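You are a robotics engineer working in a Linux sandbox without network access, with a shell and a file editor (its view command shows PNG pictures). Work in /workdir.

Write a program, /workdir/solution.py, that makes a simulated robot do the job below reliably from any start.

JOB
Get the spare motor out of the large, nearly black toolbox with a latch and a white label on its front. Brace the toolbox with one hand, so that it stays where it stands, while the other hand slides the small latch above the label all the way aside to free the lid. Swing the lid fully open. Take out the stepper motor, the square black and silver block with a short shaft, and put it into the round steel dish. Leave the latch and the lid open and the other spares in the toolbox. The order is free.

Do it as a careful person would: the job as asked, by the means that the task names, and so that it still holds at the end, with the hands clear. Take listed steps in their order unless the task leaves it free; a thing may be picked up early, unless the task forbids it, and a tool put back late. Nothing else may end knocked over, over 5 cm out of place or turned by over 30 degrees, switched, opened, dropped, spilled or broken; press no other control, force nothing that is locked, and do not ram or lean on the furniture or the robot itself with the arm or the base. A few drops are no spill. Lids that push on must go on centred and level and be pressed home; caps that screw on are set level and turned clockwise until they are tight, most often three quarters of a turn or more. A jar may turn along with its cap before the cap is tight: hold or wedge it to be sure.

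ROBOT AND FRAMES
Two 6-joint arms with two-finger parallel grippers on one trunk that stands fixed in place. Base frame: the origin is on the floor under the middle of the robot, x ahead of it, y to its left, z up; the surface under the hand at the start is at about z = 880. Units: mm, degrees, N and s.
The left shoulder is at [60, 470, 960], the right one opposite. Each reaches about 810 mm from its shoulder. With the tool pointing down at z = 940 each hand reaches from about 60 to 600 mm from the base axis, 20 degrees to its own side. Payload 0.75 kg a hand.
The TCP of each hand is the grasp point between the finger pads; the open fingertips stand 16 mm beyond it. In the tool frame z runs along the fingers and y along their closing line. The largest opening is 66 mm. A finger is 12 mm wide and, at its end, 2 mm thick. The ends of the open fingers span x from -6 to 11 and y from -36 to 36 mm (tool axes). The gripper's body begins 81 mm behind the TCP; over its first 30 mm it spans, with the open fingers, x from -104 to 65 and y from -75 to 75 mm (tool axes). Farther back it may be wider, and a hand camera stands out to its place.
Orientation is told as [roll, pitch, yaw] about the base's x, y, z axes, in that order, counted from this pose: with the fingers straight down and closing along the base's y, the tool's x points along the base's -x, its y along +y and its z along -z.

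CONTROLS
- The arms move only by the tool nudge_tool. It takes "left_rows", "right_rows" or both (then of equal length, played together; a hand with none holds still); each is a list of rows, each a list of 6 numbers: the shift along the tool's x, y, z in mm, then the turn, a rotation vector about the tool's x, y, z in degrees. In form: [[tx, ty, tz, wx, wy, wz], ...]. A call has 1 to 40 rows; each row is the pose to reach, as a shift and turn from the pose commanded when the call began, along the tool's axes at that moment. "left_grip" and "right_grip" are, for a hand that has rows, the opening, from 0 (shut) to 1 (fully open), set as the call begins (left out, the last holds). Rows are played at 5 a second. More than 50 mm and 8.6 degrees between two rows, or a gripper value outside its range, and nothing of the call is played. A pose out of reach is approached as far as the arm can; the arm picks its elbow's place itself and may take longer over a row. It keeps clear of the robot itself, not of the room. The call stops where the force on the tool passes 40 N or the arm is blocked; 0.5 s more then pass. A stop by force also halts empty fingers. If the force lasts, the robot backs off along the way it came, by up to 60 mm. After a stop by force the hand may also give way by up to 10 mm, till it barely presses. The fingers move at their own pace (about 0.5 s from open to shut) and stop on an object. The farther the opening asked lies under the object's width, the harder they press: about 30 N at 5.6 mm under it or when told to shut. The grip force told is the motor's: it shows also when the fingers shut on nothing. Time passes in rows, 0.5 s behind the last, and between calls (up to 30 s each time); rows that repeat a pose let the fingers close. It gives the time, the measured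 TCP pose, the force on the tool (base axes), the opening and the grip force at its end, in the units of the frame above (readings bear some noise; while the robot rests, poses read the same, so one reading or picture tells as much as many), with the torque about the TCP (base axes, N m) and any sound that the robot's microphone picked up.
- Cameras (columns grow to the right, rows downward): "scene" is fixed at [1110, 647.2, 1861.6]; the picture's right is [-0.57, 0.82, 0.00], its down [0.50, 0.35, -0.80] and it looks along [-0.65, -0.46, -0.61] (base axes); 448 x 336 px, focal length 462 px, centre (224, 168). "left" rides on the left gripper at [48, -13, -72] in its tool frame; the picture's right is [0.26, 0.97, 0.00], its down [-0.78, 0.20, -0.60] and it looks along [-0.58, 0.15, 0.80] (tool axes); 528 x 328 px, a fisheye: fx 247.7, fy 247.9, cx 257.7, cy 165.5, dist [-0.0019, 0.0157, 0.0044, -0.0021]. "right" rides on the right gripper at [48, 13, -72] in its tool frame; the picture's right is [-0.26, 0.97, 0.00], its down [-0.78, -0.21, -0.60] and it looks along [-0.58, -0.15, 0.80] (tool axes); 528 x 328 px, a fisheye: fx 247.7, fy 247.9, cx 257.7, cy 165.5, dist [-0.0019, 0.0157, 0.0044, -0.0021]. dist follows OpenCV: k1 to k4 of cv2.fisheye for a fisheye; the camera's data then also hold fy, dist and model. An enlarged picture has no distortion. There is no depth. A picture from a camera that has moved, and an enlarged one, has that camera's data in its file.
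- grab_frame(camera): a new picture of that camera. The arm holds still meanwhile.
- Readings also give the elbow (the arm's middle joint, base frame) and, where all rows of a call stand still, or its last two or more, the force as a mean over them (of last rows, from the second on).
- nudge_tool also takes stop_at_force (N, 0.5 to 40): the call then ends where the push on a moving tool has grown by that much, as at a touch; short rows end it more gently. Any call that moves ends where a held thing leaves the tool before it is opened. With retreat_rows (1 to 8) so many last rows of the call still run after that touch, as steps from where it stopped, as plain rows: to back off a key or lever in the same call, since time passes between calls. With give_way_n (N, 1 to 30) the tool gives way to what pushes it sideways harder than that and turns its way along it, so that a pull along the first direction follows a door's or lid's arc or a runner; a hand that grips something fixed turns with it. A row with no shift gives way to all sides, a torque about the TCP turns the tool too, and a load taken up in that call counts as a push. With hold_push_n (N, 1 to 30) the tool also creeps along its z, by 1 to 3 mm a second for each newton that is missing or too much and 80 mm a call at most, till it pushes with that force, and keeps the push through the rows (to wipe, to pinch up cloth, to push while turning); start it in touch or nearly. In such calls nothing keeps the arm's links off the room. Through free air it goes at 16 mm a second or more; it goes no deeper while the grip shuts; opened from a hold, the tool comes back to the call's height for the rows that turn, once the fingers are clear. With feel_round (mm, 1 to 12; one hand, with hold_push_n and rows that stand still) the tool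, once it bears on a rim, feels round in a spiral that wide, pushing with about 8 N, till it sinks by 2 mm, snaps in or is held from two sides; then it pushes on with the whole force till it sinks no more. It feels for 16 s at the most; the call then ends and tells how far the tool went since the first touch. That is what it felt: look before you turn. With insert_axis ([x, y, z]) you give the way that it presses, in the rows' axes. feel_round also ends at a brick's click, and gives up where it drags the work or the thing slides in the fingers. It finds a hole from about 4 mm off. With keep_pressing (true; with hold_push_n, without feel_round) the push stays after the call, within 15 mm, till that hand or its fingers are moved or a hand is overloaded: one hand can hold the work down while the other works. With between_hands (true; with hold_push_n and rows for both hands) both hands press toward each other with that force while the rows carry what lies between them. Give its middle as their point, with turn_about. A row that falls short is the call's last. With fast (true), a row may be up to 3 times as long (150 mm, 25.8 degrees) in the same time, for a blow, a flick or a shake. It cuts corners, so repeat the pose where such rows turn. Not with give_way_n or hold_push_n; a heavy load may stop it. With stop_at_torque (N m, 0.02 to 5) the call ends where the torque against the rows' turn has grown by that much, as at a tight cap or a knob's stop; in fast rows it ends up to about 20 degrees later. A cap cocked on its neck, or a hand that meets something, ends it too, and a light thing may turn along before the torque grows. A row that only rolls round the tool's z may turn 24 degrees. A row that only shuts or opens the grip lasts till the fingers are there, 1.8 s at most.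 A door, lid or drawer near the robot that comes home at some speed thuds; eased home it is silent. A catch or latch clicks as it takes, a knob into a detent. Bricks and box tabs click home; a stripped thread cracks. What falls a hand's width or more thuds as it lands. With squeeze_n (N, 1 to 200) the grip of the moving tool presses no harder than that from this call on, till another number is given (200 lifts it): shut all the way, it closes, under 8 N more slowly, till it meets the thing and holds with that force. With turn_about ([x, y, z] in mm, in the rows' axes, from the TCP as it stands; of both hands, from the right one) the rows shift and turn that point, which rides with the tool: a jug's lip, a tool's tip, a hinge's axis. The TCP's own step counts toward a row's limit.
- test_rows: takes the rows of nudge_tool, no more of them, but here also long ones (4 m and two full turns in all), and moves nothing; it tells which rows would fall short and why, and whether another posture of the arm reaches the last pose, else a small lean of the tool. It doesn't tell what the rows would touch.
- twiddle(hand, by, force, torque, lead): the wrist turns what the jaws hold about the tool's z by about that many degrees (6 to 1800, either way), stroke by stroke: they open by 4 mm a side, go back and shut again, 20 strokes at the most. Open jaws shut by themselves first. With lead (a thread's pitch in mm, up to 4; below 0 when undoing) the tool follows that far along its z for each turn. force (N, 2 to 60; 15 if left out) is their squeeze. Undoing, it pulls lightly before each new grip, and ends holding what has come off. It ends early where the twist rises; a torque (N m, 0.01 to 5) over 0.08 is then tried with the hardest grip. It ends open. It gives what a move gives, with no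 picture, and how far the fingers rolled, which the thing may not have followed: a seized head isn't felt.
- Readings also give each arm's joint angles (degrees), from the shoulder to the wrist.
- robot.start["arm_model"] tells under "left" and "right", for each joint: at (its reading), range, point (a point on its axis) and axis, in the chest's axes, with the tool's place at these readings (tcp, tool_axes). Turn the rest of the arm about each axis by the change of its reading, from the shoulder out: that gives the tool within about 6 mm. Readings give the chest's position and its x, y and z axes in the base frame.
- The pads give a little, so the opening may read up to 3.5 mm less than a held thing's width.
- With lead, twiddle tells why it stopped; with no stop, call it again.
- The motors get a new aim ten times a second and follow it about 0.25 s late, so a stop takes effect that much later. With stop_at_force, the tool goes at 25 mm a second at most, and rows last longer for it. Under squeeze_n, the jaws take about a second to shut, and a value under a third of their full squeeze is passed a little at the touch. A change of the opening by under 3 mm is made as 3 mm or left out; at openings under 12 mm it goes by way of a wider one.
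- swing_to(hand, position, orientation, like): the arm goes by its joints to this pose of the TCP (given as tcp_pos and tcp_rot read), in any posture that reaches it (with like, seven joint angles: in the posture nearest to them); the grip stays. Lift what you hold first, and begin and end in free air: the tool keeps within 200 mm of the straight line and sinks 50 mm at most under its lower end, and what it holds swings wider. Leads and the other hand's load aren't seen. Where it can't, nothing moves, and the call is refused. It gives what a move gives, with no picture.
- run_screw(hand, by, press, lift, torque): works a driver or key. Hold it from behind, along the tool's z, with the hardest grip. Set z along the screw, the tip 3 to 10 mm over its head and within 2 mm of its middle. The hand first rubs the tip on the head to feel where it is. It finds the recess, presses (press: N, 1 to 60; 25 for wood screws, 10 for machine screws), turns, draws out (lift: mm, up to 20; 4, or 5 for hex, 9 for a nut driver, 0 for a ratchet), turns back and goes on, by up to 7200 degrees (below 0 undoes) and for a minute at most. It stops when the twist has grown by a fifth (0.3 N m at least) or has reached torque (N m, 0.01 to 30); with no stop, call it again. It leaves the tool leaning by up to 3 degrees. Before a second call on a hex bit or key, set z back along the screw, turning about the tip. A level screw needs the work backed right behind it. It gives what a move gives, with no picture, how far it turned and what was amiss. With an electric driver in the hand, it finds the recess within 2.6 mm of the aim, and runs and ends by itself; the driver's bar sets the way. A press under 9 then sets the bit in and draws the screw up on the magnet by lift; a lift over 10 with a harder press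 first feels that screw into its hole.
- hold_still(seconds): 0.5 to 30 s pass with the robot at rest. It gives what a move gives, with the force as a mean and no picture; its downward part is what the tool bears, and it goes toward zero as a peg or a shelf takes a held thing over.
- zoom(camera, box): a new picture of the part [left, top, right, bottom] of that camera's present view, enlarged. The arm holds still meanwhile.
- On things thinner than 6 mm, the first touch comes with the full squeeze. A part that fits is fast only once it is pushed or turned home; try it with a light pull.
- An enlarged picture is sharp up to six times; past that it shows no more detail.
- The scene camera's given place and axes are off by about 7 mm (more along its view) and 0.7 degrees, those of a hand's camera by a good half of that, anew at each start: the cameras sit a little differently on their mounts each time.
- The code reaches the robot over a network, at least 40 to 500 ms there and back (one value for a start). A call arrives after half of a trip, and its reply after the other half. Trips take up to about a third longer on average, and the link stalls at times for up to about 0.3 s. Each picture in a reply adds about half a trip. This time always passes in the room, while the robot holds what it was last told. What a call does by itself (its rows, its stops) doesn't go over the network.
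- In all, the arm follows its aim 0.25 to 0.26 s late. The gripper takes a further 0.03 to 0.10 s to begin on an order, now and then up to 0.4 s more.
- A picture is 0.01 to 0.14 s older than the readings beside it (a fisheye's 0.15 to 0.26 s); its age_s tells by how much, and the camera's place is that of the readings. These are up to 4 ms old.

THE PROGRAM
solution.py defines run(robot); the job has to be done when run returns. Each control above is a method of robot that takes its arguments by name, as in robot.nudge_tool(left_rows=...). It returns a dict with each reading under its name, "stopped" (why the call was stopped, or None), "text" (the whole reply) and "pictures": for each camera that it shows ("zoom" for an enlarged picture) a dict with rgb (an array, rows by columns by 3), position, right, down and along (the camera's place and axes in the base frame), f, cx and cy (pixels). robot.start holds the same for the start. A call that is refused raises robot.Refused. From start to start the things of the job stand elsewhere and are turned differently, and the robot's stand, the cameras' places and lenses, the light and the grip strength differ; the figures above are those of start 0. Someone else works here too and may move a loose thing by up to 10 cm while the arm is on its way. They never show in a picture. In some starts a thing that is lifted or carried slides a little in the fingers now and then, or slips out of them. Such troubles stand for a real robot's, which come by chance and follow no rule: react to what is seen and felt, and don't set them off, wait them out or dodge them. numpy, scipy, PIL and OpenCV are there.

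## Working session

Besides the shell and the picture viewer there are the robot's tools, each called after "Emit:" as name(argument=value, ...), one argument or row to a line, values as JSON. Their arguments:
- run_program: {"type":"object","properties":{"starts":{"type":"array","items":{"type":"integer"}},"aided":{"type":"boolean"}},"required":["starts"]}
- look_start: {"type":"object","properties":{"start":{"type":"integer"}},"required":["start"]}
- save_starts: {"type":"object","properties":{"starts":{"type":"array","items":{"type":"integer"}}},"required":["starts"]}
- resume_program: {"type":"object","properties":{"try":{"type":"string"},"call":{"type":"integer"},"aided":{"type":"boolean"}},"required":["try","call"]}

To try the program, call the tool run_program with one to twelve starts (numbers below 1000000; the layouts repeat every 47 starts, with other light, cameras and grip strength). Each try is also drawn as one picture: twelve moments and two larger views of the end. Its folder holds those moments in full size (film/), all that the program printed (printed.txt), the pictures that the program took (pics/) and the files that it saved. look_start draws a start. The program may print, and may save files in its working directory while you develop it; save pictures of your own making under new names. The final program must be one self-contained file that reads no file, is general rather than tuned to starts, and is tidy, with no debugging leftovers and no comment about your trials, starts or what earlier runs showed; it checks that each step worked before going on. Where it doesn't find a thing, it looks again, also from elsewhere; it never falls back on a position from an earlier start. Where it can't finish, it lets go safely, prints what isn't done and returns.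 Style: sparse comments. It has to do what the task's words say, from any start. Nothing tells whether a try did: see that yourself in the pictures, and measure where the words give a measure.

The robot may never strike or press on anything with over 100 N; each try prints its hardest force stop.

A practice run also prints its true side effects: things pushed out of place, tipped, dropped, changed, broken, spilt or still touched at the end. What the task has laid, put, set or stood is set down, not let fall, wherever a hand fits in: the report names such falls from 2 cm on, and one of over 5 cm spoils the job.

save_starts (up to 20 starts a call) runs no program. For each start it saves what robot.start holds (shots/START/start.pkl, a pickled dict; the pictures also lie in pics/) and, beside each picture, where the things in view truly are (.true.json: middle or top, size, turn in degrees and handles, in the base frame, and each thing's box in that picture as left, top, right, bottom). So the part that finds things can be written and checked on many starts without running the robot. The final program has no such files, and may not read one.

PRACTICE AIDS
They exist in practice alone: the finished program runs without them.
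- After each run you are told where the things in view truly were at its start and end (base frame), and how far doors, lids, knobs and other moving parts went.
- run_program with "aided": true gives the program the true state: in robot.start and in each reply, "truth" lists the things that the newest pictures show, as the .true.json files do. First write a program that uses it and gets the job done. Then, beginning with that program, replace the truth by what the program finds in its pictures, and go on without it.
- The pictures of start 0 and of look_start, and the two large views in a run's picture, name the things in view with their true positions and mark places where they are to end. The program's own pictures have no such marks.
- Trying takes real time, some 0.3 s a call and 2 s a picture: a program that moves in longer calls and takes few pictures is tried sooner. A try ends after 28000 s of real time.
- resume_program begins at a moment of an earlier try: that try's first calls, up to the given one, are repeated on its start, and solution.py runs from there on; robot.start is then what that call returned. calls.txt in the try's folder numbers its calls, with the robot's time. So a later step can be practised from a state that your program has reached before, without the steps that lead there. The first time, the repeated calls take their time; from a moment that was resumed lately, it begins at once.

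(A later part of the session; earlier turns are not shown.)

View /workdir/v/a.png

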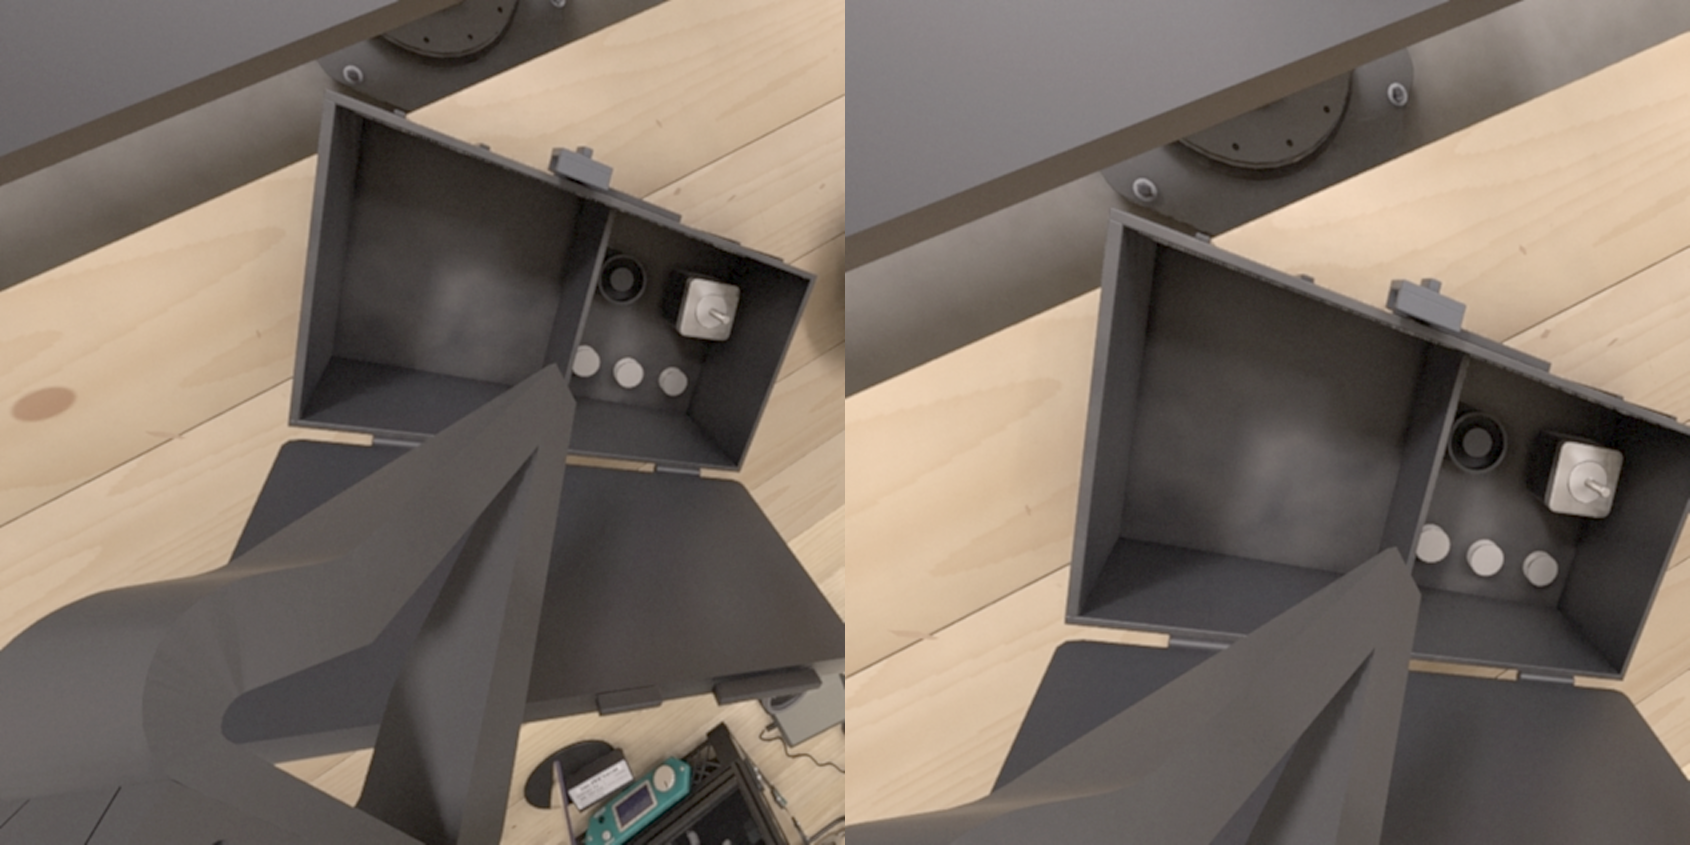

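```bash
cd /workdir; ls; wc -l src/*.py; cat build.sh; cat src/a_geom.py src/b_arm.py
```

```text
ba.py
build.sh
ex1.py
ex2.py
ex3.py
ex4.py
fing.py
fr.py
kept.py
kfit.py
lib0.py
mont.py
mp.py
offl.py
pics
rect.py
runs
shots
solution.py
src
start0
summ.py
tab.py
top.py
truthlib.py
v
  106 src/a_geom.py
  194 src/b_arm.py
  123 src/c_view.py
  147 src/d_hand.py
   47 src/e_things.py
  239 src/g_job.py
   18 src/x1.py
   33 src/x2.py
  907 total
cd /workdir; cat src/[a-h]_*.py src/x1.py src/x2.py > solution.py
"""Open the toolbox and put its stepper motor into the steel dish. Units: mm, degrees, N."""
import functools
import itertools
import math

import cv2
import numpy as np
from scipy.optimize import least_squares
from scipy.spatial.transform import Rotation

TABLE = 880.0
X, Y, Z = np.eye(3)


class Failed(Exception):
    pass


class Stopped(Failed):
    pass


# ---------------------------------------------------------------- geometry

def unit(v):
    v = np.asarray(v, float)
    return v / np.linalg.norm(v, axis=-1, keepdims=True)


def turn(rotvec):
    return cv2.Rodrigues(np.radians(np.asarray(rotvec, float)))[0]


def rotvec(R):
    return Rotation.from_matrix(R).as_rotvec(degrees=True)


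def pose(R=np.eye(3), p=(0, 0, 0)):
    T = np.eye(4)
    T[:3, :3], T[:3, 3] = R, p
    return T


def flat_pose(x, y, yaw, z=TABLE):
    return pose(turn(yaw * Z), (x, y, z))


def yaw_of(T):
    return math.degrees(math.atan2(T[1, 0], T[0, 0]))


def wrap(angle, period=360):
    return (angle + period / 2) % period - period / 2


def inv(T):
    return pose(T[:3, :3].T, -T[:3, :3].T @ T[:3, 3])


def apply(T, points):
    return np.asarray(points, float) @ T[:3, :3].T + T[:3, 3]


def shifted(T, shift):
    return pose(T[:3, :3], T[:3, 3] + shift)


def blend(A, B, t):
    R = turn(t * rotvec(B[:3, :3] @ A[:3, :3].T)) @ A[:3, :3]
    return pose(R, (1 - t) * A[:3, 3] + t * B[:3, 3])


def gap(A, B):
    return np.linalg.norm(A[:3, 3] - B[:3, 3]), np.linalg.norm(rotvec(A[:3, :3].T @ B[:3, :3]))


def heading(azimuth):
    return np.array([math.cos(math.radians(azimuth)), math.sin(math.radians(azimuth)), 0.0])


def aimed(azimuth, dip, roll=0.0):
    """Tool axes for fingers that point along an azimuth, dipped below level; at roll 0 they close level."""
    return turn(azimuth * Z) @ turn((90 + dip) * Y) @ turn(roll * Z)


def placed(R, tool_point, at):
    return pose(R, np.asarray(at, float) - R @ tool_point)


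def corners(low, high):
    return np.array(list(itertools.product(*zip(low, high))), float)


def block(T, low, high):
    """An obstacle: a cuboid in the frame T."""
    low, high = np.asarray(low, float), np.asarray(high, float)
    return inv(T @ pose(p=(low + high) / 2)), (high - low) / 2


def distances(points, blocks):
    least = np.full(len(points), np.inf)
    for frame, half in blocks:
        d = np.abs(apply(frame, points)) - half
        least = np.minimum(least, np.linalg.norm(np.maximum(d, 0), axis=1) + np.minimum(d.max(1), 0))
    return least


# ---------------------------------------------------------------- arms

UPPER_ARM, UPPER_BEND, FOREARM, HAND = math.hypot(60, 300), math.atan2(60, 300), 300.0, 200.0
JOINT_LOW = np.array([-175, -104, 2, -175, -105, -175.0])
JOINT_HIGH = np.array([175, 70, 178, 175, 126, 175.0])
FRICTION = np.array([0.16, 1.05, 0.46, 0.18, 0.27, 0.18])
STIFFNESS = np.array([3.0, 3.4, 4.2, 0.5, 1.1, 0.15])  # N m a degree
WOBBLE = np.array([0.15, 0.3, 0.2, 0.3, 0.3, 0.4])
TOOL_DOWN = np.diag([-1.0, 1.0, -1.0])
OPEN = 66.0


def rot_z(a):
    c, s = math.cos(a), math.sin(a)
    return np.array([[c, -s, 0], [s, c, 0], [0, 0, 1]])


def rot_y(a):
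    c, s = math.cos(a), math.sin(a)
    return np.array([[c, 0, s], [0, 1, 0], [-s, 0, c]])


def awkward(q):
    """Cost of a posture: near a joint's limit, a stretched elbow or a straight wrist."""
    if q is None:
        return math.inf
    room = np.minimum(q - JOINT_LOW, JOINT_HIGH - q).min()
    if room < 6 or q[2] < 27 or q[4] < 14:
        return math.inf
    return sum(max(0.0, over) ** 2 for over in ((20 - room) / 10, (58 - q[2]) / 14, (35 - q[4]) / 12, (abs(q[3]) - 110) / 40))


class Linkage:
    """Kinematics of one arm; side is 1 for the right arm and -1 for its mirror image."""

    def __init__(self, side):
        self.side = side
        self.shoulder = np.array([60.0, -470.0 * side, 960.0])

    def links(self, q):
        q = np.radians(q)
        waist = rot_z(self.side * q[0])
        elbow = self.shoulder + UPPER_ARM * (waist @ rot_y(q[1] + UPPER_BEND))[:, 2]
        fore = waist @ rot_y(q[1] + q[2])
        wrist = elbow + FOREARM * fore[:, 2]
        R = fore @ rot_z(self.side * q[3]) @ rot_y(q[4]) @ rot_z(self.side * q[5])
        return elbow, wrist, pose(R, wrist + HAND * R[:, 2])

    def fk(self, q):
        return self.links(q)[2]

    def ik(self, T, near=None):
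        """Joint angles for a tool pose, elbow up, or None where it is too far."""
        w = T[:3, 3] - HAND * T[:3, 2] - self.shoulder
        c = (w @ w - UPPER_ARM ** 2 - FOREARM ** 2) / (2 * UPPER_ARM * FOREARM)
        if abs(c) > 1:
            return None
        waist, bend = math.atan2(w[1], w[0]), math.acos(c)
        lean = math.atan2(math.hypot(w[0], w[1]), w[2]) - math.atan2(FOREARM * math.sin(bend), UPPER_ARM + FOREARM * c)
        M = (rot_z(waist) @ rot_y(lean + bend)).T @ T[:3, :3]
        pitch = math.acos(max(-1, min(1, M[2, 2])))
        both = [np.degrees([self.side * waist, lean - UPPER_BEND, bend + UPPER_BEND,
                            self.side * math.atan2(k * M[1, 2], k * M[0, 2]), k * pitch,
                            self.side * math.atan2(k * M[2, 1], -k * M[2, 0])]) for k in (1, -1)]
        return both[0] if near is None else min(both, key=lambda q: np.abs(wrap(q - near)[3:5]).sum())

    def bearing(self, point):
        return math.degrees(math.atan2(point[1] - self.shoulder[1], point[0] - self.shoulder[0]))

    def sag(self, q):
        """How far each joint hangs from its command, friction aside."""
        elbow, wrist, T = self.links(q)
        out = heading(self.side * q[0])
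        e, w, t = (out @ (p - self.shoulder) / 1000 for p in (elbow, wrist, T[:3, 3]))
        return np.array([0, 3.6 * e + 1.2 * (t - w) + 0.82, 0.3, 0, 0.7 * (t - w), 0])

    def give(self, q, point):
        """Degrees that each joint gives way for a newton at this point of the tool."""
        at = apply(self.fk(q), point)
        levers = np.array([apply(self.fk(q + d), point) - at for d in 0.01 * np.eye(6)]) / math.radians(0.01)
        return levers / 1000 / STIFFNESS[:, None]


class Arm(Linkage):
    """One arm, steered in true coordinates, with its sag and joint friction allowed for."""

    def __init__(self, robot, name):
        super().__init__(1 if name == "right" else -1)
        self.robot, self.name = robot, name
        self.bias, self.lead = np.zeros(6), np.zeros(6)
        self.error_shift, self.error_turn = np.zeros(3), np.eye(3)
        self.read(robot.start)
        self.aim = self.reading
        self.opening = OPEN

    def read(self, reply):
        R = Rotation.from_euler("xyz", reply[self.name + "_tcp_rot"], degrees=True).as_matrix() @ TOOL_DOWN
        self.reading = pose(R, reply[self.name + "_tcp_pos"])
        joints = np.delete(np.array(reply[self.name + "_joint angles"], float), 2)
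        q = self.ik(self.reading, joints)
        self.q = joints if q is None or np.abs(q - joints).max() > 3 else q
        self.width = reply[self.name + "_width"]
        self.force = np.array(reply[self.name + "_ft_force"], float)

    @property
    def tool(self):
        return self.as_true(self.reading)

    def locate(self, tool):
        """Take the tool's true pose from a picture."""
        self.error_shift = tool[:3, 3] - self.reading[:3, 3]
        self.error_turn = tool[:3, :3] @ self.reading[:3, :3].T

    def as_true(self, T):
        return pose(self.error_turn @ T[:3, :3], T[:3, 3] + self.error_shift)

    def as_read(self, T):
        return pose(self.error_turn.T @ T[:3, :3], T[:3, 3] - self.error_shift)

    def posture(self, T):
        return self.ik(self.as_read(T))

    def effort(self, poses):
        return max(awkward(self.posture(T)) for T in poses)

    def felt(self, point):
        """The force with which this point of the tool pushes, from how far the joints are held back."""
        aim = self.ik(self.aim, self.q)
        if aim is None:
            return np.zeros(3)
        held = wrap(aim - self.q) + self.sag(self.q) - self.bias - self.lead * FRICTION
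        A = self.give(self.q, point) / WOBBLE[:, None]
        return np.linalg.solve(A.T @ A + np.eye(3) / 400, A.T @ (held / WOBBLE))

    def play(self, aims, **options):
        """Send commanded poses as rows."""
        for first in range(0, len(aims), 40):
            part = aims[first:first + 40]
            steps = [inv(self.aim) @ T for T in part]
            rows = [[float(v) for v in (*S[:3, 3], *rotvec(S[:3, :3]))] for S in steps]
            reply = self.robot.nudge_tool(**{self.name + "_rows": rows, self.name + "_grip": self.opening / OPEN}, **options)
            self.read(reply)
            self.aim = part[-1]
            if DEBUG: log(self, reply)
            if reply["stopped"]:
                self.aim = self.reading
                raise Stopped(reply["stopped"])

    def drive(self, path, load=0.0, **options):
        """Follow joint positions, one a row, leading each joint by its friction and by a load."""
        aims, last, before = [], self.aim, self.q
        for q in path:
            self.lead = np.clip(self.lead + 2 * (q - before) / 0.12, -1, 1)
            before = q
            aim = q - self.sag(q) + self.lead * FRICTION + self.bias + load
            T = self.fk(np.clip(aim, np.maximum(JOINT_LOW, [-180, -180, 17, -180, -180, -180]) + 1, JOINT_HIGH - 1))
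            far, angle = gap(last, T)
            n = int(max(far / 48, angle / 8.2)) + 1
            aims += [blend(last, T, (k + 1) / n) for k in range(n)]
            last = T
        self.play(aims, **options)

    def line(self, targets, pace):
        """Joint positions along straight lines through true poses; pace is mm a row."""
        path, last, q = [], self.reading, self.q
        for target in targets:
            target = self.as_read(target)
            far, angle = gap(last, target)
            n = int(max(far / pace, angle / min(6.0, pace / 2))) + 1
            for k in range(n):
                q = self.ik(blend(last, target, (k + 1) / n), q)
                if q is None or (q < JOINT_LOW).any() or (q > JOINT_HIGH).any():
                    raise Failed(f"the {self.name} hand cannot reach")
                path.append(q)
            last = target
        return path

    def move(self, *targets, pace=15.0, load=0.0):
        self.drive(self.line(targets, pace), load)

    def settle(self, target, within=1.5, pace=15.0):
        """Move through free air, and correct until the reading is on the target."""
        for _ in range(3):
            before, path = self.q, self.line([target], pace)
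            self.drive(path)
            way = path[-1] - (path[-2] if len(path) > 1 else before)
            self.bias = np.clip(self.bias + np.where(np.abs(way) > 0.05, 0.4 * (path[-1] - self.q), 0), -0.5, 0.5)
            if gap(self.tool, target)[0] < within:
                break

    def grip(self, opening, rows=3, **options):
        self.opening = opening
        self.play([self.aim] * rows, **options)
```

```bash
cd /workdir; cat src/c_view.py src/d_hand.py src/e_things.py
```

```text
# ---------------------------------------------------------------- pictures

def camera_pose(picture):
    axes = np.column_stack([picture["right"], picture["down"], picture["along"]])
    return pose(Rotation.from_matrix(axes).as_matrix(), picture["position"])


def pixel(picture, points):
    """Where points in the camera's own frame fall in its whole picture, fisheye or not."""
    p = np.asarray(points, float)
    off = np.hypot(p[..., 0], p[..., 1]) + 1e-9
    scale = np.arctan2(off, p[..., 2]) / off if picture.get("model") == "fisheye" else 1 / np.maximum(p[..., 2], 1)
    return p[..., :2] * (picture["f"] * scale)[..., None] + (picture["cx"], picture["cy"])


class View:
    """A picture without distortion, and the pose of the camera that took it."""

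    def __init__(self, picture, camera):
        self.rgb = np.asarray(picture["rgb"]).astype(np.float32)
        self.f, self.centre = picture["f"], np.array([picture["cx"], picture["cy"]]) - 0.5
        self.camera = camera
        self.size = np.array(self.rgb.shape[1::-1])
        self.light = cv2.GaussianBlur(self.rgb.mean(2), (0, 0), 0.8)
        self.tone = np.log(self.light + 12)
        self.hidden = np.zeros(self.light.shape, np.uint8)

    def project(self, points):
        p = (np.asarray(points, float) - self.camera[:3, 3]) @ self.camera[:3, :3]
        return self.centre + self.f * p[..., :2] / np.maximum(p[..., 2:], 1)

    def rays(self, uv):
        d = (np.asarray(uv, float) - self.centre) / self.f
        return np.concatenate([d, np.ones_like(d[..., :1])], -1) @ self.camera[:3, :3].T

    def on_level(self, uv, height):
        d = self.rays(uv)
        return self.camera[:3, 3] + d * (height - self.camera[2, 3]) / d[..., 2:]

    def sample(self, image, uv):
        flat = np.asarray(uv, np.float32).reshape(-1, 2)
        padded = np.resize(flat, (-(-len(flat) // 1024), 1024, 2))
        values = cv2.remap(image, padded, None, cv2.INTER_LINEAR, borderMode=cv2.BORDER_REPLICATE)
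        return values.reshape(-1, *image.shape[2:])[:len(flat)].reshape(np.shape(uv)[:-1] + image.shape[2:])

    def shows(self, uv):
        return ((uv > 1) & (uv < self.size - 2)).all(-1) & (self.sample(self.hidden, uv) == 0)

    def hide(self, points, margin=0):
        """Leave out what lies behind the convex hull of these points."""
        hull = cv2.convexHull(np.clip(self.project(points), -9000, 9000).round().astype(np.int32))
        cv2.fillConvexPoly(self.hidden, hull, 255)
        if margin:
            cv2.polylines(self.hidden, [hull], True, 255, 2 * int(margin))

    def normals(self, edges):
        """Picture points of model edges, and unit normals toward their brighter side."""
        uv = self.project(edges[:, 0])
        along = unit(self.project(edges[:, 0] + edges[:, 1]) - uv + 1e-9)
        normal = np.stack([-along[:, 1], along[:, 0]], -1)
        side = ((self.project(edges[:, 0] + edges[:, 2]) - uv) * normal).sum(-1)
        return uv, normal * np.where(side < 0, -1, 1)[:, None]

    def match(self, edges, reach, contrast, either=False):
        """Look across each edge for the step in brightness. Gives points, normals and which were found."""
        uv, normal = self.normals(edges)
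        offsets = np.arange(-reach - 2, reach + 2.1, 0.5)
        lines = uv[:, None] + offsets[:, None] * normal[:, None]
        profile = self.sample(self.light, lines)
        step = profile[:, 6:] - profile[:, :-6]
        step = np.abs(step) if either else step
        offsets, rows = offsets[3:-3], np.arange(len(uv))
        relative = step / ((profile[:, 6:] + profile[:, :-6]) / 2 + 12)
        weight = self.shows(lines[:, 3:-3]) * (1 - 0.4 * (offsets / (reach + 1)) ** 2)
        k = 1 + np.argmax((np.sqrt(np.maximum(step, 0) * np.maximum(relative, 0)) * weight)[:, 1:-1], 1)
        a, b, c = step[rows, k - 1], step[rows, k], step[rows, k + 1]
        at = offsets[k] + 0.25 * np.clip((a - c) / np.minimum(a - 2 * b + c, -1e-6), -2, 2)
        found = (relative[rows, k] > contrast) & self.shows(uv) & (weight[rows, k] > 0)
        return uv + at[:, None] * normal, normal, found


def edge(a, b, brighter, count):
    """Samples of a straight edge: rows of point, direction and the way to its brighter side."""
    a, b = np.asarray(a, float), np.asarray(b, float)
    t = (np.arange(count) + 1.0)[:, None] / (count + 1)
    return np.stack([a + t * (b - a), np.tile(unit(b - a), (count, 1)), np.tile(unit(brighter), (count, 1))], 1)


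def moved(T, edges):
    out = edges @ T[:3, :3].T
    out[:, 0] += T[:3, 3]
    return out


def fit_edges(view, model, x, spread, reaches, contrast=0.15, either=False):
    """Fit the parameters of model(x) -> edges to the picture; spread is how far each may be from zero.
    Gives the parameters, and for each edge whether it shows and whether it lies on a step in the picture."""
    x = np.array(x, float)
    for reach in reaches:
        target, normal, found = view.match(model(x), reach, contrast, either)
        if found.sum() < 6:
            break

        def misses(x):
            return ((view.project(model(x)[:, 0]) - target) * normal).sum(1)[found]

        for _ in range(4):
            r = misses(x)
            J = np.stack([(misses(x + d) - r) / 0.01 for d in 0.01 * np.eye(len(x))], 1)
            w = 1 / (1 + (r / max(0.6, reach / 4)) ** 2) ** 2
            prior = np.diag(1 / np.square(spread))
            x -= np.linalg.solve(J.T @ (w[:, None] * J) + prior, J.T @ (w * r) + prior @ x)
    edges = model(x)
    target, _, found = view.match(edges, 3, contrast, either)
    uv = view.project(edges[:, 0])
    return x, view.shows(uv), found & (np.linalg.norm(target - uv, axis=1) < 1.5)


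def nudged(T, x):
    """A pose shifted by x[:3] and turned by x[3:] about its own origin."""
    return pose(turn(x[3:6]) @ T[:3, :3], T[:3, 3] + x[:3])



# ---------------------------------------------------------------- hands

TIP_X, TIP_Z = 3.75, 16.0
TIP = np.array([TIP_X, 0, TIP_Z])
HAND_PARTS = (((-22, -75, -103), (22, 75, -72)), ((-32, -75, -101), (32, 75, -88)), ((-110, -25, -140), (-35, 25, -96)),
              ((38, -23, -92), (65, 23, -72)), ((-35, -35, -215), (35, 35, -103)))
LINK_RADIUS = 40.0
PARKED = np.array([0, -19, 91, 0, 109, 0.0])


def finger_section(back, side, opening=OPEN):
    """Corners of a finger's cross-section, so far behind its tip."""
    low, high = -1.3 - 0.339 * back, 8.8 + 0.205 * back + 0.4 * min(max(back - 50, 0), 20)
    inner, outer = opening / 2 + 0.09 * back, opening / 2 + min(1.6 + 0.424 * back, 27)
    return np.array([[x, side * y, TIP_Z - back] for x, y in ((low, inner), (high, inner), (high, outer), (low, outer))])


def finger_outline():
    parts = []
    for side in (-1, 1):
        tip, base = finger_section(0, side), finger_section(24, side)
        parts += [edge(tip[0], base[0], -X, 14), edge(tip[0], tip[1], Z, 10), edge(tip[2], base[2], X, 14)]
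    return np.concatenate(parts)


def finger_hulls(opening):
    return [np.r_[finger_section(a, side, opening), finger_section(b, side, opening)]
            for side in (-1, 1) for a, b in ((0, 50), (50, 70), (70, 80))]


@functools.lru_cache(None)
def hand_points(opening):
    points = [finger_section(back, side, opening) for side in (-1, 1) for back in range(0, 89, 4)]
    for low, high in HAND_PARTS:
        grid = np.array(list(itertools.product(*(np.linspace(a, b, int((b - a) / 24) + 2) for a, b in zip(low, high)))))
        points.append(grid[((grid == low) | (grid == high)).any(1)])
    return np.concatenate(points)


class Hand(Arm):
    """An arm with its gripper's shape and its camera."""

    def __init__(self, robot, name):
        super().__init__(robot, name)
        self.lens = robot.start["pictures"][name]
        self.camera = inv(self.reading) @ camera_pose(self.lens)
        self.cargo = np.zeros((0, 3))
        free = np.zeros(self.lens["rgb"].shape[:2], np.uint8)
        free[1:-1, 20:-20] = 255
        for hull in finger_hulls(OPEN):
            between = np.concatenate([a + t * (hull - a) for a in hull for t in (0, 0.5)])
            cv2.fillConvexPoly(free, cv2.convexHull(pixel(self.lens, apply(inv(self.camera), between)).astype(np.int32)), 0)
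        self.field = cv2.distanceTransform(free, cv2.DIST_L2, 3)

    def blocks(self, q=None):
        """The arm as obstacles."""
        elbow, wrist, T = self.links(self.q if q is None else q)
        T, r = self.as_true(T), LINK_RADIUS
        reach = self.opening / 2
        parts = [block(T, low, high) for low, high in HAND_PARTS]
        parts += [block(T, (-14, -reach - 16, -20), (16, reach + 16, 16)), block(T, (-28, -reach - 27, -72), (31, reach + 27, -20))]
        for a, b in ((self.shoulder, elbow), (elbow, wrist)):
            along = unit(b - a)
            across = unit(np.cross(along, Z + 1e-3 * X))
            parts.append(block(pose(np.column_stack([along, across, np.cross(along, across)]), a), (-r, -r, -r), (310 + r, r, r)))
        return parts

    def clearance(self, q, obstacles, opening=None):
        """Least distance of the arm and what it holds from the obstacles and the table."""
        elbow, wrist, T = self.links(q)
        opening = self.opening if opening is None else opening
        points = apply(self.as_true(T), np.r_[hand_points(round(opening)), self.cargo])
        spine = elbow + np.linspace(0, 1, 9)[:, None] * (wrist - elbow)
        points, radius = np.r_[points, spine], np.r_[np.zeros(len(points)), np.full(len(spine), LINK_RADIUS)]
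        return (np.minimum(distances(points, obstacles), points[:, 2] - TABLE) - radius).min()

    def room(self, poses, obstacles, opening=None):
        return min(self.clearance(self.posture(T), obstacles, opening) for T in poses)

    def swing(self, a, b, pace):
        """Joint positions from a to b, eased at both ends."""
        far = sum(gap(self.fk(a + t * (b - a)), self.fk(a + (t + 0.25) * (b - a)))[0] for t in (0, 0.25, 0.5, 0.75))
        n = int(1.5 * max(far, 6 * np.abs(b - a).max()) / pace) + 2
        return [a + (b - a) * t * t * (3 - 2 * t) for t in np.arange(1, n + 1) / n]

    def travel(self, goal, obstacles, pace=40.0):
        """Go to a posture through free air, by way of raised ones if need be."""
        def raised(q, by):
            return q + by * np.array([0, -1, 0.25, 0, 0, 0])

        start = self.q
        ends = [self.clearance(q, obstacles) for q in (start, goal)]
        routes = [[raised(start, a)] * (a > 0) + [raised(goal, b)] * (b > 0)
                  for a, b in sorted(itertools.product((0, 12, 25, 45), repeat=2), key=sum)]
        routes += [[raised(start, a), PARKED, raised(goal, a)] for a in (12, 25)]
        for margin in (45, 30, 18):
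            for route in routes:
                stops = [start, *route, goal]
                path = [q for a, b in zip(stops, stops[1:]) for q in self.swing(a, b, pace)]
                tips = np.array([self.fk(q)[:3, 3] for q in path])
                needed = np.minimum(margin, np.minimum(*(end - 2 + 0.2 * np.linalg.norm(tips - self.fk(q)[:3, 3], axis=1)
                                                         for end, q in zip(ends, (start, goal)))))
                if all(self.clearance(q, obstacles) >= need for q, need in zip(path, needed)):
                    return self.drive(path)
        raise Failed(f"the {self.name} hand finds no free way")

    def sees(self, tool, points):
        """How far inside the camera's free field, in pixels, the points lie with the tool at this pose."""
        uv = pixel(self.lens, apply(inv(tool @ self.camera), points))
        u, v = np.clip(uv, 0, np.array(self.field.shape[::-1]) - 1).astype(int).T
        return self.field[v, u].min()

    def look(self, points, margin=0.15, hide=True):
        """An enlarged picture of these points."""
        camera = self.tool @ self.camera
        uv = pixel(self.lens, apply(inv(camera), points))
        size = np.array(self.lens["rgb"].shape[1::-1])
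        middle, half = (uv.max(0) + uv.min(0)) / 2, np.maximum(np.ptp(uv, axis=0) * (0.5 + margin), 44)
        low = np.clip(middle - half, 0, size - 88)
        high = np.clip(middle + half, low + 88, size)
        reply = self.robot.zoom(camera=self.name, box=[float(v) for v in (*low, *high)])
        view = View(reply["pictures"]["zoom"], camera)
        for hull in finger_hulls(self.width) * hide:
            view.hide(apply(self.tool, hull), 3 + view.f / 150)
        if DEBUG: keep(self, view, reply)
        return view

    def calibrate(self):
        """Find where the camera sits on its mount from the open fingertips, seen against the table."""
        outline = finger_outline()
        view = self.look(apply(self.tool, outline[:, 0]), 0.2, hide=False)
        view.camera = self.camera
        uv, normal = view.normals(outline)
        guesses = np.array(list(itertools.product(np.arange(-10, 10.1), np.arange(-10, 10.1), np.arange(-10, 10.1, 2))))
        guesses = guesses @ self.camera[:3, :3].T
        uv = view.project(outline[::2, 0] - guesses[:, None])
        step = view.sample(view.tone, uv + 4 * normal[::2]) - view.sample(view.tone, uv - 4 * normal[::2])
        start = np.r_[guesses[np.clip(step, -0.3, 0.6).sum(1).argmax()], 0, 0, 0]
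        x, _, good = fit_edges(view, lambda x: moved(self.camera @ inv(nudged(self.camera, x)), outline),
                               start, [5, 5, 5, 0.1, 0.1, 0.1], (8, 4, 2), 0.3)
        if DEBUG: print('calib', self.name, x[:3].round(1), good.reshape(2, -1).mean(1))
        if good.reshape(2, -1).mean(1).min() < 0.6:
            return False
        self.camera = nudged(self.camera, x)
        return True


# ---------------------------------------------------------------- the toolbox (x along it, front toward -y)

BODY = ((-115, -63, 0), (115, 67, 88))
LID = ((-115, -63, 88), (115, 67, 105))
FITTINGS = ((-86, -78, 73), (37, -63, 96))
HINGE = np.array([0, 69.6, 88])
LABEL = np.array([[-35, -63.2, 53.6], [35, -63.2, 53.6], [35, -63.2, 33.6], [-35, -63.2, 33.6]])
LATCH_HALF, LATCH_TRAVEL, LID_OPEN = 11.0, 26.0, 96.0
DISH_RADIUS, DISH_HEIGHT = 75.0, 42.0


def lid_pose(angle):
    return placed(turn(-angle * X), HINGE, HINGE)


def outline(points, counts, inward=True):
    """Edges of a flat polygon that is brighter, or darker, than what is around it."""
    middle = np.mean(points, 0)
    return np.concatenate([edge(a, b, (middle - (a + b) / 2) * (1 if inward else -1), n)
                           for a, b, n in zip(points, np.roll(points, -1, 0), counts)])


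def find_label(view, box):
    """The box's pose as its label shows it, or None."""
    want = view.project(apply(box, LABEL))
    area = cv2.contourArea(want.astype(np.float32))
    low, high = np.percentile(view.tone, [10, 99.5])
    quads = []
    for level in (0.3, 0.45, 0.6, 0.75, 0.88):
        bright = ((view.tone > low + level * (high - low)) & (view.hidden == 0)).astype(np.uint8)
        for contour in cv2.findContours(bright, cv2.RETR_LIST, cv2.CHAIN_APPROX_SIMPLE)[0]:
            hull = cv2.convexHull(contour)
            if len(hull) >= 4 and 0.4 * area < cv2.contourArea(contour) < 2.5 * area:
                quad = cv2.approxPolyN(hull, 4).reshape(-1, 2).astype(float)
                quads += [np.roll(q, k, 0) for q in (quad, quad[::-1]) for k in range(4) if len(q) == 4]
    quads.sort(key=lambda q: np.abs(q - q.mean(0) - want + want.mean(0)).mean())
    middle = LABEL.mean(0)
    label, shape = box @ pose(p=middle), LABEL - middle
    edges = outline(shape, (24, 12, 24, 12))
    for quad in quads[:4]:
        x = least_squares(lambda x: np.r_[(view.project(apply(nudged(label, x), shape)) - quad).ravel(), x[3:] / 3], np.zeros(6)).x
        x, _, good = fit_edges(view, lambda x: moved(nudged(label, x), edges), x, [200, 200, 200, 8, 8, 8], (6, 3, 2), 0.25)
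        if good.mean() > 0.85:
            return nudged(label, x) @ pose(p=-middle)
    return None
```

```bash
cd /workdir; cat src/g_job.py src/x1.py src/x2.py
```

```text
# ---------------------------------------------------------------- the job

LATCH_TIP = np.array([-1.3, OPEN / 2, TIP_Z])
BRACE_FORCE = 13.0


class Moved(Failed):
    pass


def cheapest(options, extra, what):
    """Of (cost, plan) pairs, the plan whose cost and further cost, dearer to reckon, sum least."""
    best = (math.inf, None)
    for cost, plan in sorted(options, key=lambda option: option[0]):
        if cost >= best[0]:
            break
        best = min(best, (cost + extra(plan), plan), key=lambda option: option[0])
    if DEBUG: print('plan', what, round(best[0], 1))
    if best[1] is None:
        raise Failed(f"found no way {what}")
    return best[1]


def tight(room, least, ample):
    return math.inf if room < least else 4 * max(0.0, (ample - room) / (ample - least)) ** 2


class Job:
    def __init__(self, robot):
        self.robot = robot
        self.hands = self.right, self.left = Hand(robot, "right"), Hand(robot, "left")
        self.box = self.dish = None
        self.lid = 0.0

    def other(self, hand):
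        return self.left if hand is self.right else self.right

    def box_blocks(self):
        return [block(self.box, *BODY), block(self.box, *FITTINGS), block(self.box @ lid_pose(self.lid), *LID)]

    def dish_blocks(self):
        r = DISH_RADIUS
        return [block(self.dish @ pose(turn(a * Z)), (-r, -r / 2, 0), (r, r / 2, DISH_HEIGHT)) for a in (0, 45, 90, 135)]

    def obstacles(self, hand):
        things = self.box_blocks() if self.box is not None else []
        return things + (self.dish_blocks() if self.dish is not None else []) + self.other(hand).blocks()

    def go(self, hand, target, pace=40.0):
        goal = hand.posture(target)
        if goal is None:
            raise Failed(f"the {hand.name} hand cannot reach")
        hand.travel(goal, self.obstacles(hand), pace)

    def park(self, hand):
        if np.abs(hand.q - PARKED).max() > 5:
            hand.travel(PARKED, self.obstacles(hand))

    def at(self, R, tool_point, box_point):
        return self.box @ placed(R, tool_point, box_point)

    def facing_label(self, R, distance, aside=0.0):
        return self.at(R, np.array([48 - 0.22 * distance, aside, distance - 72]), LABEL.mean(0))

    def fix(self, hand, margin=0.35):
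        """Measure the hand against the box's label. Gives the picture and how far the label was off."""
        view = hand.look(apply(self.box, np.r_[LABEL, corners((-14, -74, 73), (40, -63, 96))]), margin)
        seen = find_label(view, self.box)
        if seen is None:
            raise Moved("the label is not where it was")
        off = apply(seen, LABEL.mean(0)) - apply(self.box, LABEL.mean(0))
        if DEBUG: print('fix', hand.name, 'off', off.round(1), 'turn', rotvec(seen[:3, :3] @ self.box[:3, :3].T).round(1))
        if np.linalg.norm(off) > 35 or gap(seen, self.box)[1] > 12:
            raise Moved("the toolbox has moved")
        self.box = shifted(self.box, off * [1, 1, 0])
        hand.locate(self.box @ inv(seen) @ hand.tool)
        view.camera = hand.tool @ hand.camera
        return view, np.linalg.norm(off)

    # ---- latch

    def latch_poses(self, R):
        return [self.facing_label(R, 215), self.facing_label(R, 150),
                self.at(R, LATCH_TIP, (-22, -68, 79)), self.at(R, LATCH_TIP, (18, -68, 79))]

    def brace_poses(self, R, spot):
        return [self.at(R, TIP, np.add(spot, rise * Z)) for rise in (45, 0, -12)]

    def plan_latch(self):
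        options = [(hand.effort(self.latch_poses(aimed(azimuth, dip))) + ((azimuth - 76) / 25) ** 2 + ((dip - 37) / 12) ** 2,
                    (hand, aimed(azimuth, dip)))
                   for hand in self.hands for azimuth in range(36, 87, 7) for dip in (18, 25, 31, 37, 44)]
        braces = {hand: self.brace_options(hand) for hand in self.hands}
        options = [(cost + min((c for c, _ in braces[self.other(hand)]), default=math.inf), (hand, R)) for cost, (hand, R) in options]
        hand, R = cheapest(options, lambda plan: tight(plan[0].room(self.latch_poses(plan[1]), self.dish_blocks(), OPEN), 12, 35),
                           "to the latch")
        brace = self.other(hand)
        busy = self.dish_blocks() + [b for T in self.latch_poses(R) for b in hand.blocks(hand.posture(T))]
        return hand, R, brace, *cheapest(braces[brace], lambda plan: tight(brace.room(self.brace_poses(*plan)[:2], busy, 0), 18, 45),
                                         "to brace the toolbox")

    def brace_options(self, hand):
        options = []
        for x, y in itertools.product(range(-96, 97, 24), (-40, -20, 0, 20, 44)):
            spot = np.array([x, y, LID[1][2]])
            straight = hand.bearing(apply(self.box, spot)) - yaw_of(self.box)
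            for aside, dip in itertools.product((-30, 0, 30), (12, 20, 28, 36, 45, 55, 65)):
                R = aimed(straight + aside, dip)
                cost = hand.effort(self.brace_poses(R, spot)[::2])
                cost += (x / 110) ** 2 + ((y + 40) / 80) ** 2 + (aside / 45) ** 2 + ((dip - 58) / 30) ** 2
                options.append((cost, (R, spot)))
        return [option for option in options if option[0] < math.inf]

    def touch_lid(self, hand, R, spot):
        """Lower the shut fingers until they rest on the lid."""
        for rise in range(18, -25, -6):
            target = self.at(R, TIP, spot + rise * Z)
            hand.move(target, pace=6)
            if DEBUG: print('  touch', rise, (hand.tool - target)[:3, 3].round(1), hand.felt(TIP).round(1))
            if hand.tool[2, 3] - target[2, 3] > 6:
                return hand.q
        raise Moved("the bracing hand did not meet the lid")

    def bear(self, hand, rest, force):
        hand.lead = hand.lead * 1.0
        hand.drive([rest] * 3, hand.give(rest, TIP) @ force)
        if DEBUG: print('  bear', force.round(1), hand.force, hand.felt(TIP).round(1))

    def push_latch(self, hand, R, brace, rest):
        """Push in short steps, harder as needed, while the bracing hand pushes back."""
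        along, counter, sliding, stuck = self.box[:3, 0], 0.0, [], 0
        place = apply(inv(self.box) @ hand.tool, LATCH_TIP)
        for _ in range(45):
            push = max(0.0, hand.felt(LATCH_TIP) @ along)
            if abs(min(0.6 * push, 7) - counter) > 1.8:
                counter = min(0.6 * push, 7)
                self.bear(brace, rest, -BRACE_FORCE * Z - counter * along)
            step = np.clip((99, -68, 79) - place, -2, 2.5)
            hand.move(self.at(R, LATCH_TIP, place + step), pace=5, load=hand.give(hand.q, LATCH_TIP) @ along * (push + 1))
            before, place = place, apply(inv(self.box) @ hand.tool, LATCH_TIP)
            if DEBUG: print('  latch', place.round(1), round(push, 1), hand.force)
            stuck = stuck + 1 if place[0] - before[0] < 0.8 else 0
            if not stuck and place[0] > -6:
                sliding.append(push)
            at_end = place[0] > LATCH_TRAVEL - LATCH_HALF - 3.5
            if at_end and stuck >= 2 and push > np.median(sliding or [0]) + 1.5 or place[0] > 21 or push > 16:
                break
        return place

    def slide_latch(self):
        hand, R, brace, brace_R, spot = self.plan_latch()
        if DEBUG: print('latch', hand.name, describe(R), 'brace', describe(brace_R), spot)
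        far, _, _, _ = self.latch_poses(R)
        hand.opening, brace.opening = OPEN, 0.0
        self.go(hand, far)
        self.fix(hand, 0.6)
        self.go(brace, self.brace_poses(brace_R, spot)[0])
        hand.move(self.latch_poses(R)[1])
        self.fix(hand)
        rest = self.touch_lid(brace, brace_R, spot)
        for share in (0.5, 1):
            self.bear(brace, rest, -share * BRACE_FORCE * Z)
        self.fix(hand)
        hand.move(self.at(R, LATCH_TIP, (-22, -80, 79)))
        hand.settle(self.latch_poses(R)[2], pace=6)
        place = self.push_latch(hand, R, brace, rest)
        hand.move(self.at(R, LATCH_TIP, (place[0] - 6, -69, 79)), pace=4)
        self.bear(brace, rest, -0.5 * BRACE_FORCE * Z)
        hand.move(self.at(R, LATCH_TIP, (place[0] - 8, -95, 82)), self.latch_poses(R)[1], pace=10)
        brace.drive([rest] * 2)
        brace.move(self.brace_poses(brace_R, spot)[0], pace=8)
        if DEBUG: stage('latched')
        view, moved_by = self.fix(hand)
        hand.move(self.latch_poses(R)[0])
        brace.opening = OPEN
        self.park(brace)

    # ---- lid

    @staticmethod
    def lower_tip(R):
        """The corner of the lower fingertip that is nearest to the box."""
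        side = -np.sign(R[2, 1])
        return np.array([TIP_X + 5 * np.clip(R[1, 0] / 0.15, -1, 1), side * OPEN / 2, TIP_Z])

    def on_lid(self, R, angle, lid_point):
        return self.at(R, self.lower_tip(R), apply(lid_pose(angle), lid_point))

    def lid_poses(self, R, x):
        aside = self.lower_tip(R)[1]
        return [self.facing_label(R, 215, 1.8 * aside), self.facing_label(R, 150, 1.4 * aside), self.on_lid(R, 0, (x, -64, 82)),
                self.on_lid(R, 22, (x, -45, 78)), self.on_lid(R, 60, (x, -45, 88)), self.on_lid(R, LID_OPEN + 2, (x, -45, 88))]

    def plan_lid(self):
        options = []
        for hand, azimuth, dip, roll, x in itertools.product(self.hands, range(42, 139, 8), (8, 14, 20, 26), (-90, 90), (-48, -60, -72)):
            R = aimed(azimuth, dip, roll)
            cost = hand.effort(self.lid_poses(R, x)) + ((azimuth - 90) / 30) ** 2 + ((dip - 18) / 10) ** 2 + ((x + 56) / 20) ** 2
            options.append((cost, (hand, R, x)))
        return cheapest(options, lambda plan: tight(plan[0].room(self.lid_poses(*plan[1:])[:3], self.dish_blocks(), OPEN), 10, 30),
                        "to the lid's lip")

    def open_lid(self):
        hand, R, x = self.plan_lid()
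        if DEBUG: print('lid', hand.name, describe(R), x)
        self.park(self.other(hand))
        self.go(hand, self.lid_poses(R, x)[0])
        self.fix(hand, 0.6)
        hand.move(self.lid_poses(R, x)[1])
        self.fix(hand)
        hand.move(self.on_lid(R, 0, (x, -90, 82)))
        hand.settle(self.on_lid(R, 0, (x, -72, 82)), pace=8)
        hand.settle(self.on_lid(R, 0, (x, -64, 82)), pace=4)
        hand.move(*[self.on_lid(R, a, (x, -64, 90)) for a in range(0, 25, 2)], pace=4)
        hand.move(self.on_lid(R, 24, (x, -66, 78)), self.on_lid(R, 24, (x, -100, 78)), pace=6)
        if DEBUG: stage('ajar')
        hand.look(apply(self.box, corners((x - 40, -63, 80), (x + 40, -40, 160))))
        hand.move(self.on_lid(R, 22, (x, -45, 78)), pace=6)
        hand.move(*[self.on_lid(R, a, (x, -45, 88)) for a in range(24, 91, 3)], pace=7)
        hand.move(*[self.on_lid(R, a, (x, -45, 88)) for a in (92, 94, 96, LID_OPEN + 1.5)], pace=3)
        hand.move(self.on_lid(R, 88, (x, -45, 88)), self.on_lid(R, 55, (x, -60, 88)))
        self.lid = LID_OPEN
        return hand

    # ---- looking

    def viewpoint(self, hands, points, eyes, least_room=30):
        """A hand and its pose from which these points show; eyes are (cost, place of the camera)."""
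        options = []
        for hand, (cost, eye) in itertools.product(hands, eyes):
            for aside, dip, roll in itertools.product((-50, -25, 0, 25, 50), (30, 45, 60, 75, 90), range(-135, 136, 45)):
                T = placed(aimed(hand.bearing(eye) + aside, dip, roll), hand.camera[:3, 3], eye)
                effort = hand.effort([T])
                if effort < math.inf:
                    options.append((cost + effort + tight(hand.sees(T, points), 2, 30) + (roll / 150) ** 2 + (aside / 80) ** 2, (hand, T)))
        things = self.box_blocks() + self.dish_blocks()
        return cheapest(options, lambda plan: tight(plan[0].room([plan[1]], things), least_room, 60), "to get a view")

DEBUG=True
LOG=[];KEPT=[];JOB=None;STAGE=['start']
np.set_printoptions(suppress=True,precision=2,linewidth=170)
def describe(R):
    z=R[:,2];az=math.degrees(math.atan2(z[1],z[0]));dip=math.degrees(math.asin(np.clip(-z[2],-1,1)))
    return round(az),round(dip),round(rotvec(aimed(az,dip).T@R)[2])
def log(h,reply):
    LOG.append((h.name,h.q,h.ik(h.aim,h.q),h.lead.copy(),h.force,reply[h.name+'_ft_torque'],reply['stopped']))
    if reply['stopped'] or 'short' in reply['text'] or reply.get('sound'): print('REPLY',reply['text'][:300].replace('\n',' '))
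def keep(h,view,reply):
    KEPT.append(dict(stage=STAGE[0],hand=h.name if h else 'scene',pic=reply['pictures'].get('zoom') or reply['pictures']['scene'],camera=view.camera,hidden=view.hidden.copy(),tool=h.tool if h else None,reading=h.reading if h else None,width=h.width if h else None,truth=reply.get('truth'),box=JOB.box,dish=JOB.dish,lid=JOB.lid,qs=[k.q for k in JOB.hands]))
def stage(s): STAGE[0]=s;print('==',s)
def dump():
    import pickle,zlib
    for k in KEPT:
        k['pic']=dict(k['pic']);k['pic']['rgb']=cv2.imencode('.png',np.asarray(k['pic']['rgb']))[1];k['hidden']=cv2.imencode('.png',k['hidden'])[1]
    pickle.dump(KEPT,open('kept.pkl','wb'));pickle.dump(LOG,open('log.pkl','wb'))
def run(robot):
    import io,contextlib,traceback
    buf=io.StringIO()
    with contextlib.redirect_stdout(buf):
        try: go(robot)
        except Exception as e: traceback.print_exc(file=buf);err=repr(e)
        else: err='ok'
        finally: dump()
    open('out.txt','w').write(buf.getvalue());print(err)
def go(robot):
    global JOB
    j=JOB=Job(robot)
    for h in j.hands: h.calibrate()
    stage('survey')
    for h in j.hands:
        h.travel(h.posture(survey_pose(h)),[])
    T={t['name']:t for t in robot.start['truth']}
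    for h in j.hands: h.look(apply(h.tool@h.camera,[[-200,-70,100],[200,70,100]]),0)
    r=robot.grab_frame(camera='scene');p=r['pictures']['scene'];keep(None,View(p,camera_pose(p)),r)
    for k in KEPT: T.update({t['name']:t for t in k['truth']})
    c=T['spares case'];j.box=flat_pose(*c['centre'][:2],c['yaw']);j.dish=flat_pose(*T['steel parts dish']['centre'][:2],0)
    stage('close')
    for h in j.hands: h.look(apply(j.box,corners(BODY[0],LID[1])),0.1)
    j.left.look(apply(j.dish,corners((-75,-75,0),(75,75,42))),0.1)
    stage('latch');j.slide_latch()
    stage('lid');h=j.open_lid()
    stage('inside')
    pts=apply(j.box,corners((-115,-63,20),(115,67,88)))
    g,T=j.viewpoint(j.hands,pts,[(((x)/90)**2+((y+10)/50)**2+((z-330)/80)**2,apply(j.box,[x,y,z])) for x in(-80,0,80) for y in(-60,-10) for z in(290,340)])
    print('view',g.name,describe(j.box[:3,:3].T@T[:3,:3]),apply(inv(j.box)@T,g.camera[:3,3]))
    j.park(j.other(g));j.go(g,T);g.look(np.r_[pts,apply(j.box@lid_pose(96),corners(*LID))],0.03);g.look(pts,0.05)
def survey_pose(h):
    return placed(aimed(45*h.side,62),h.camera[:3,3],(250,-270*h.side+30,1300))
```

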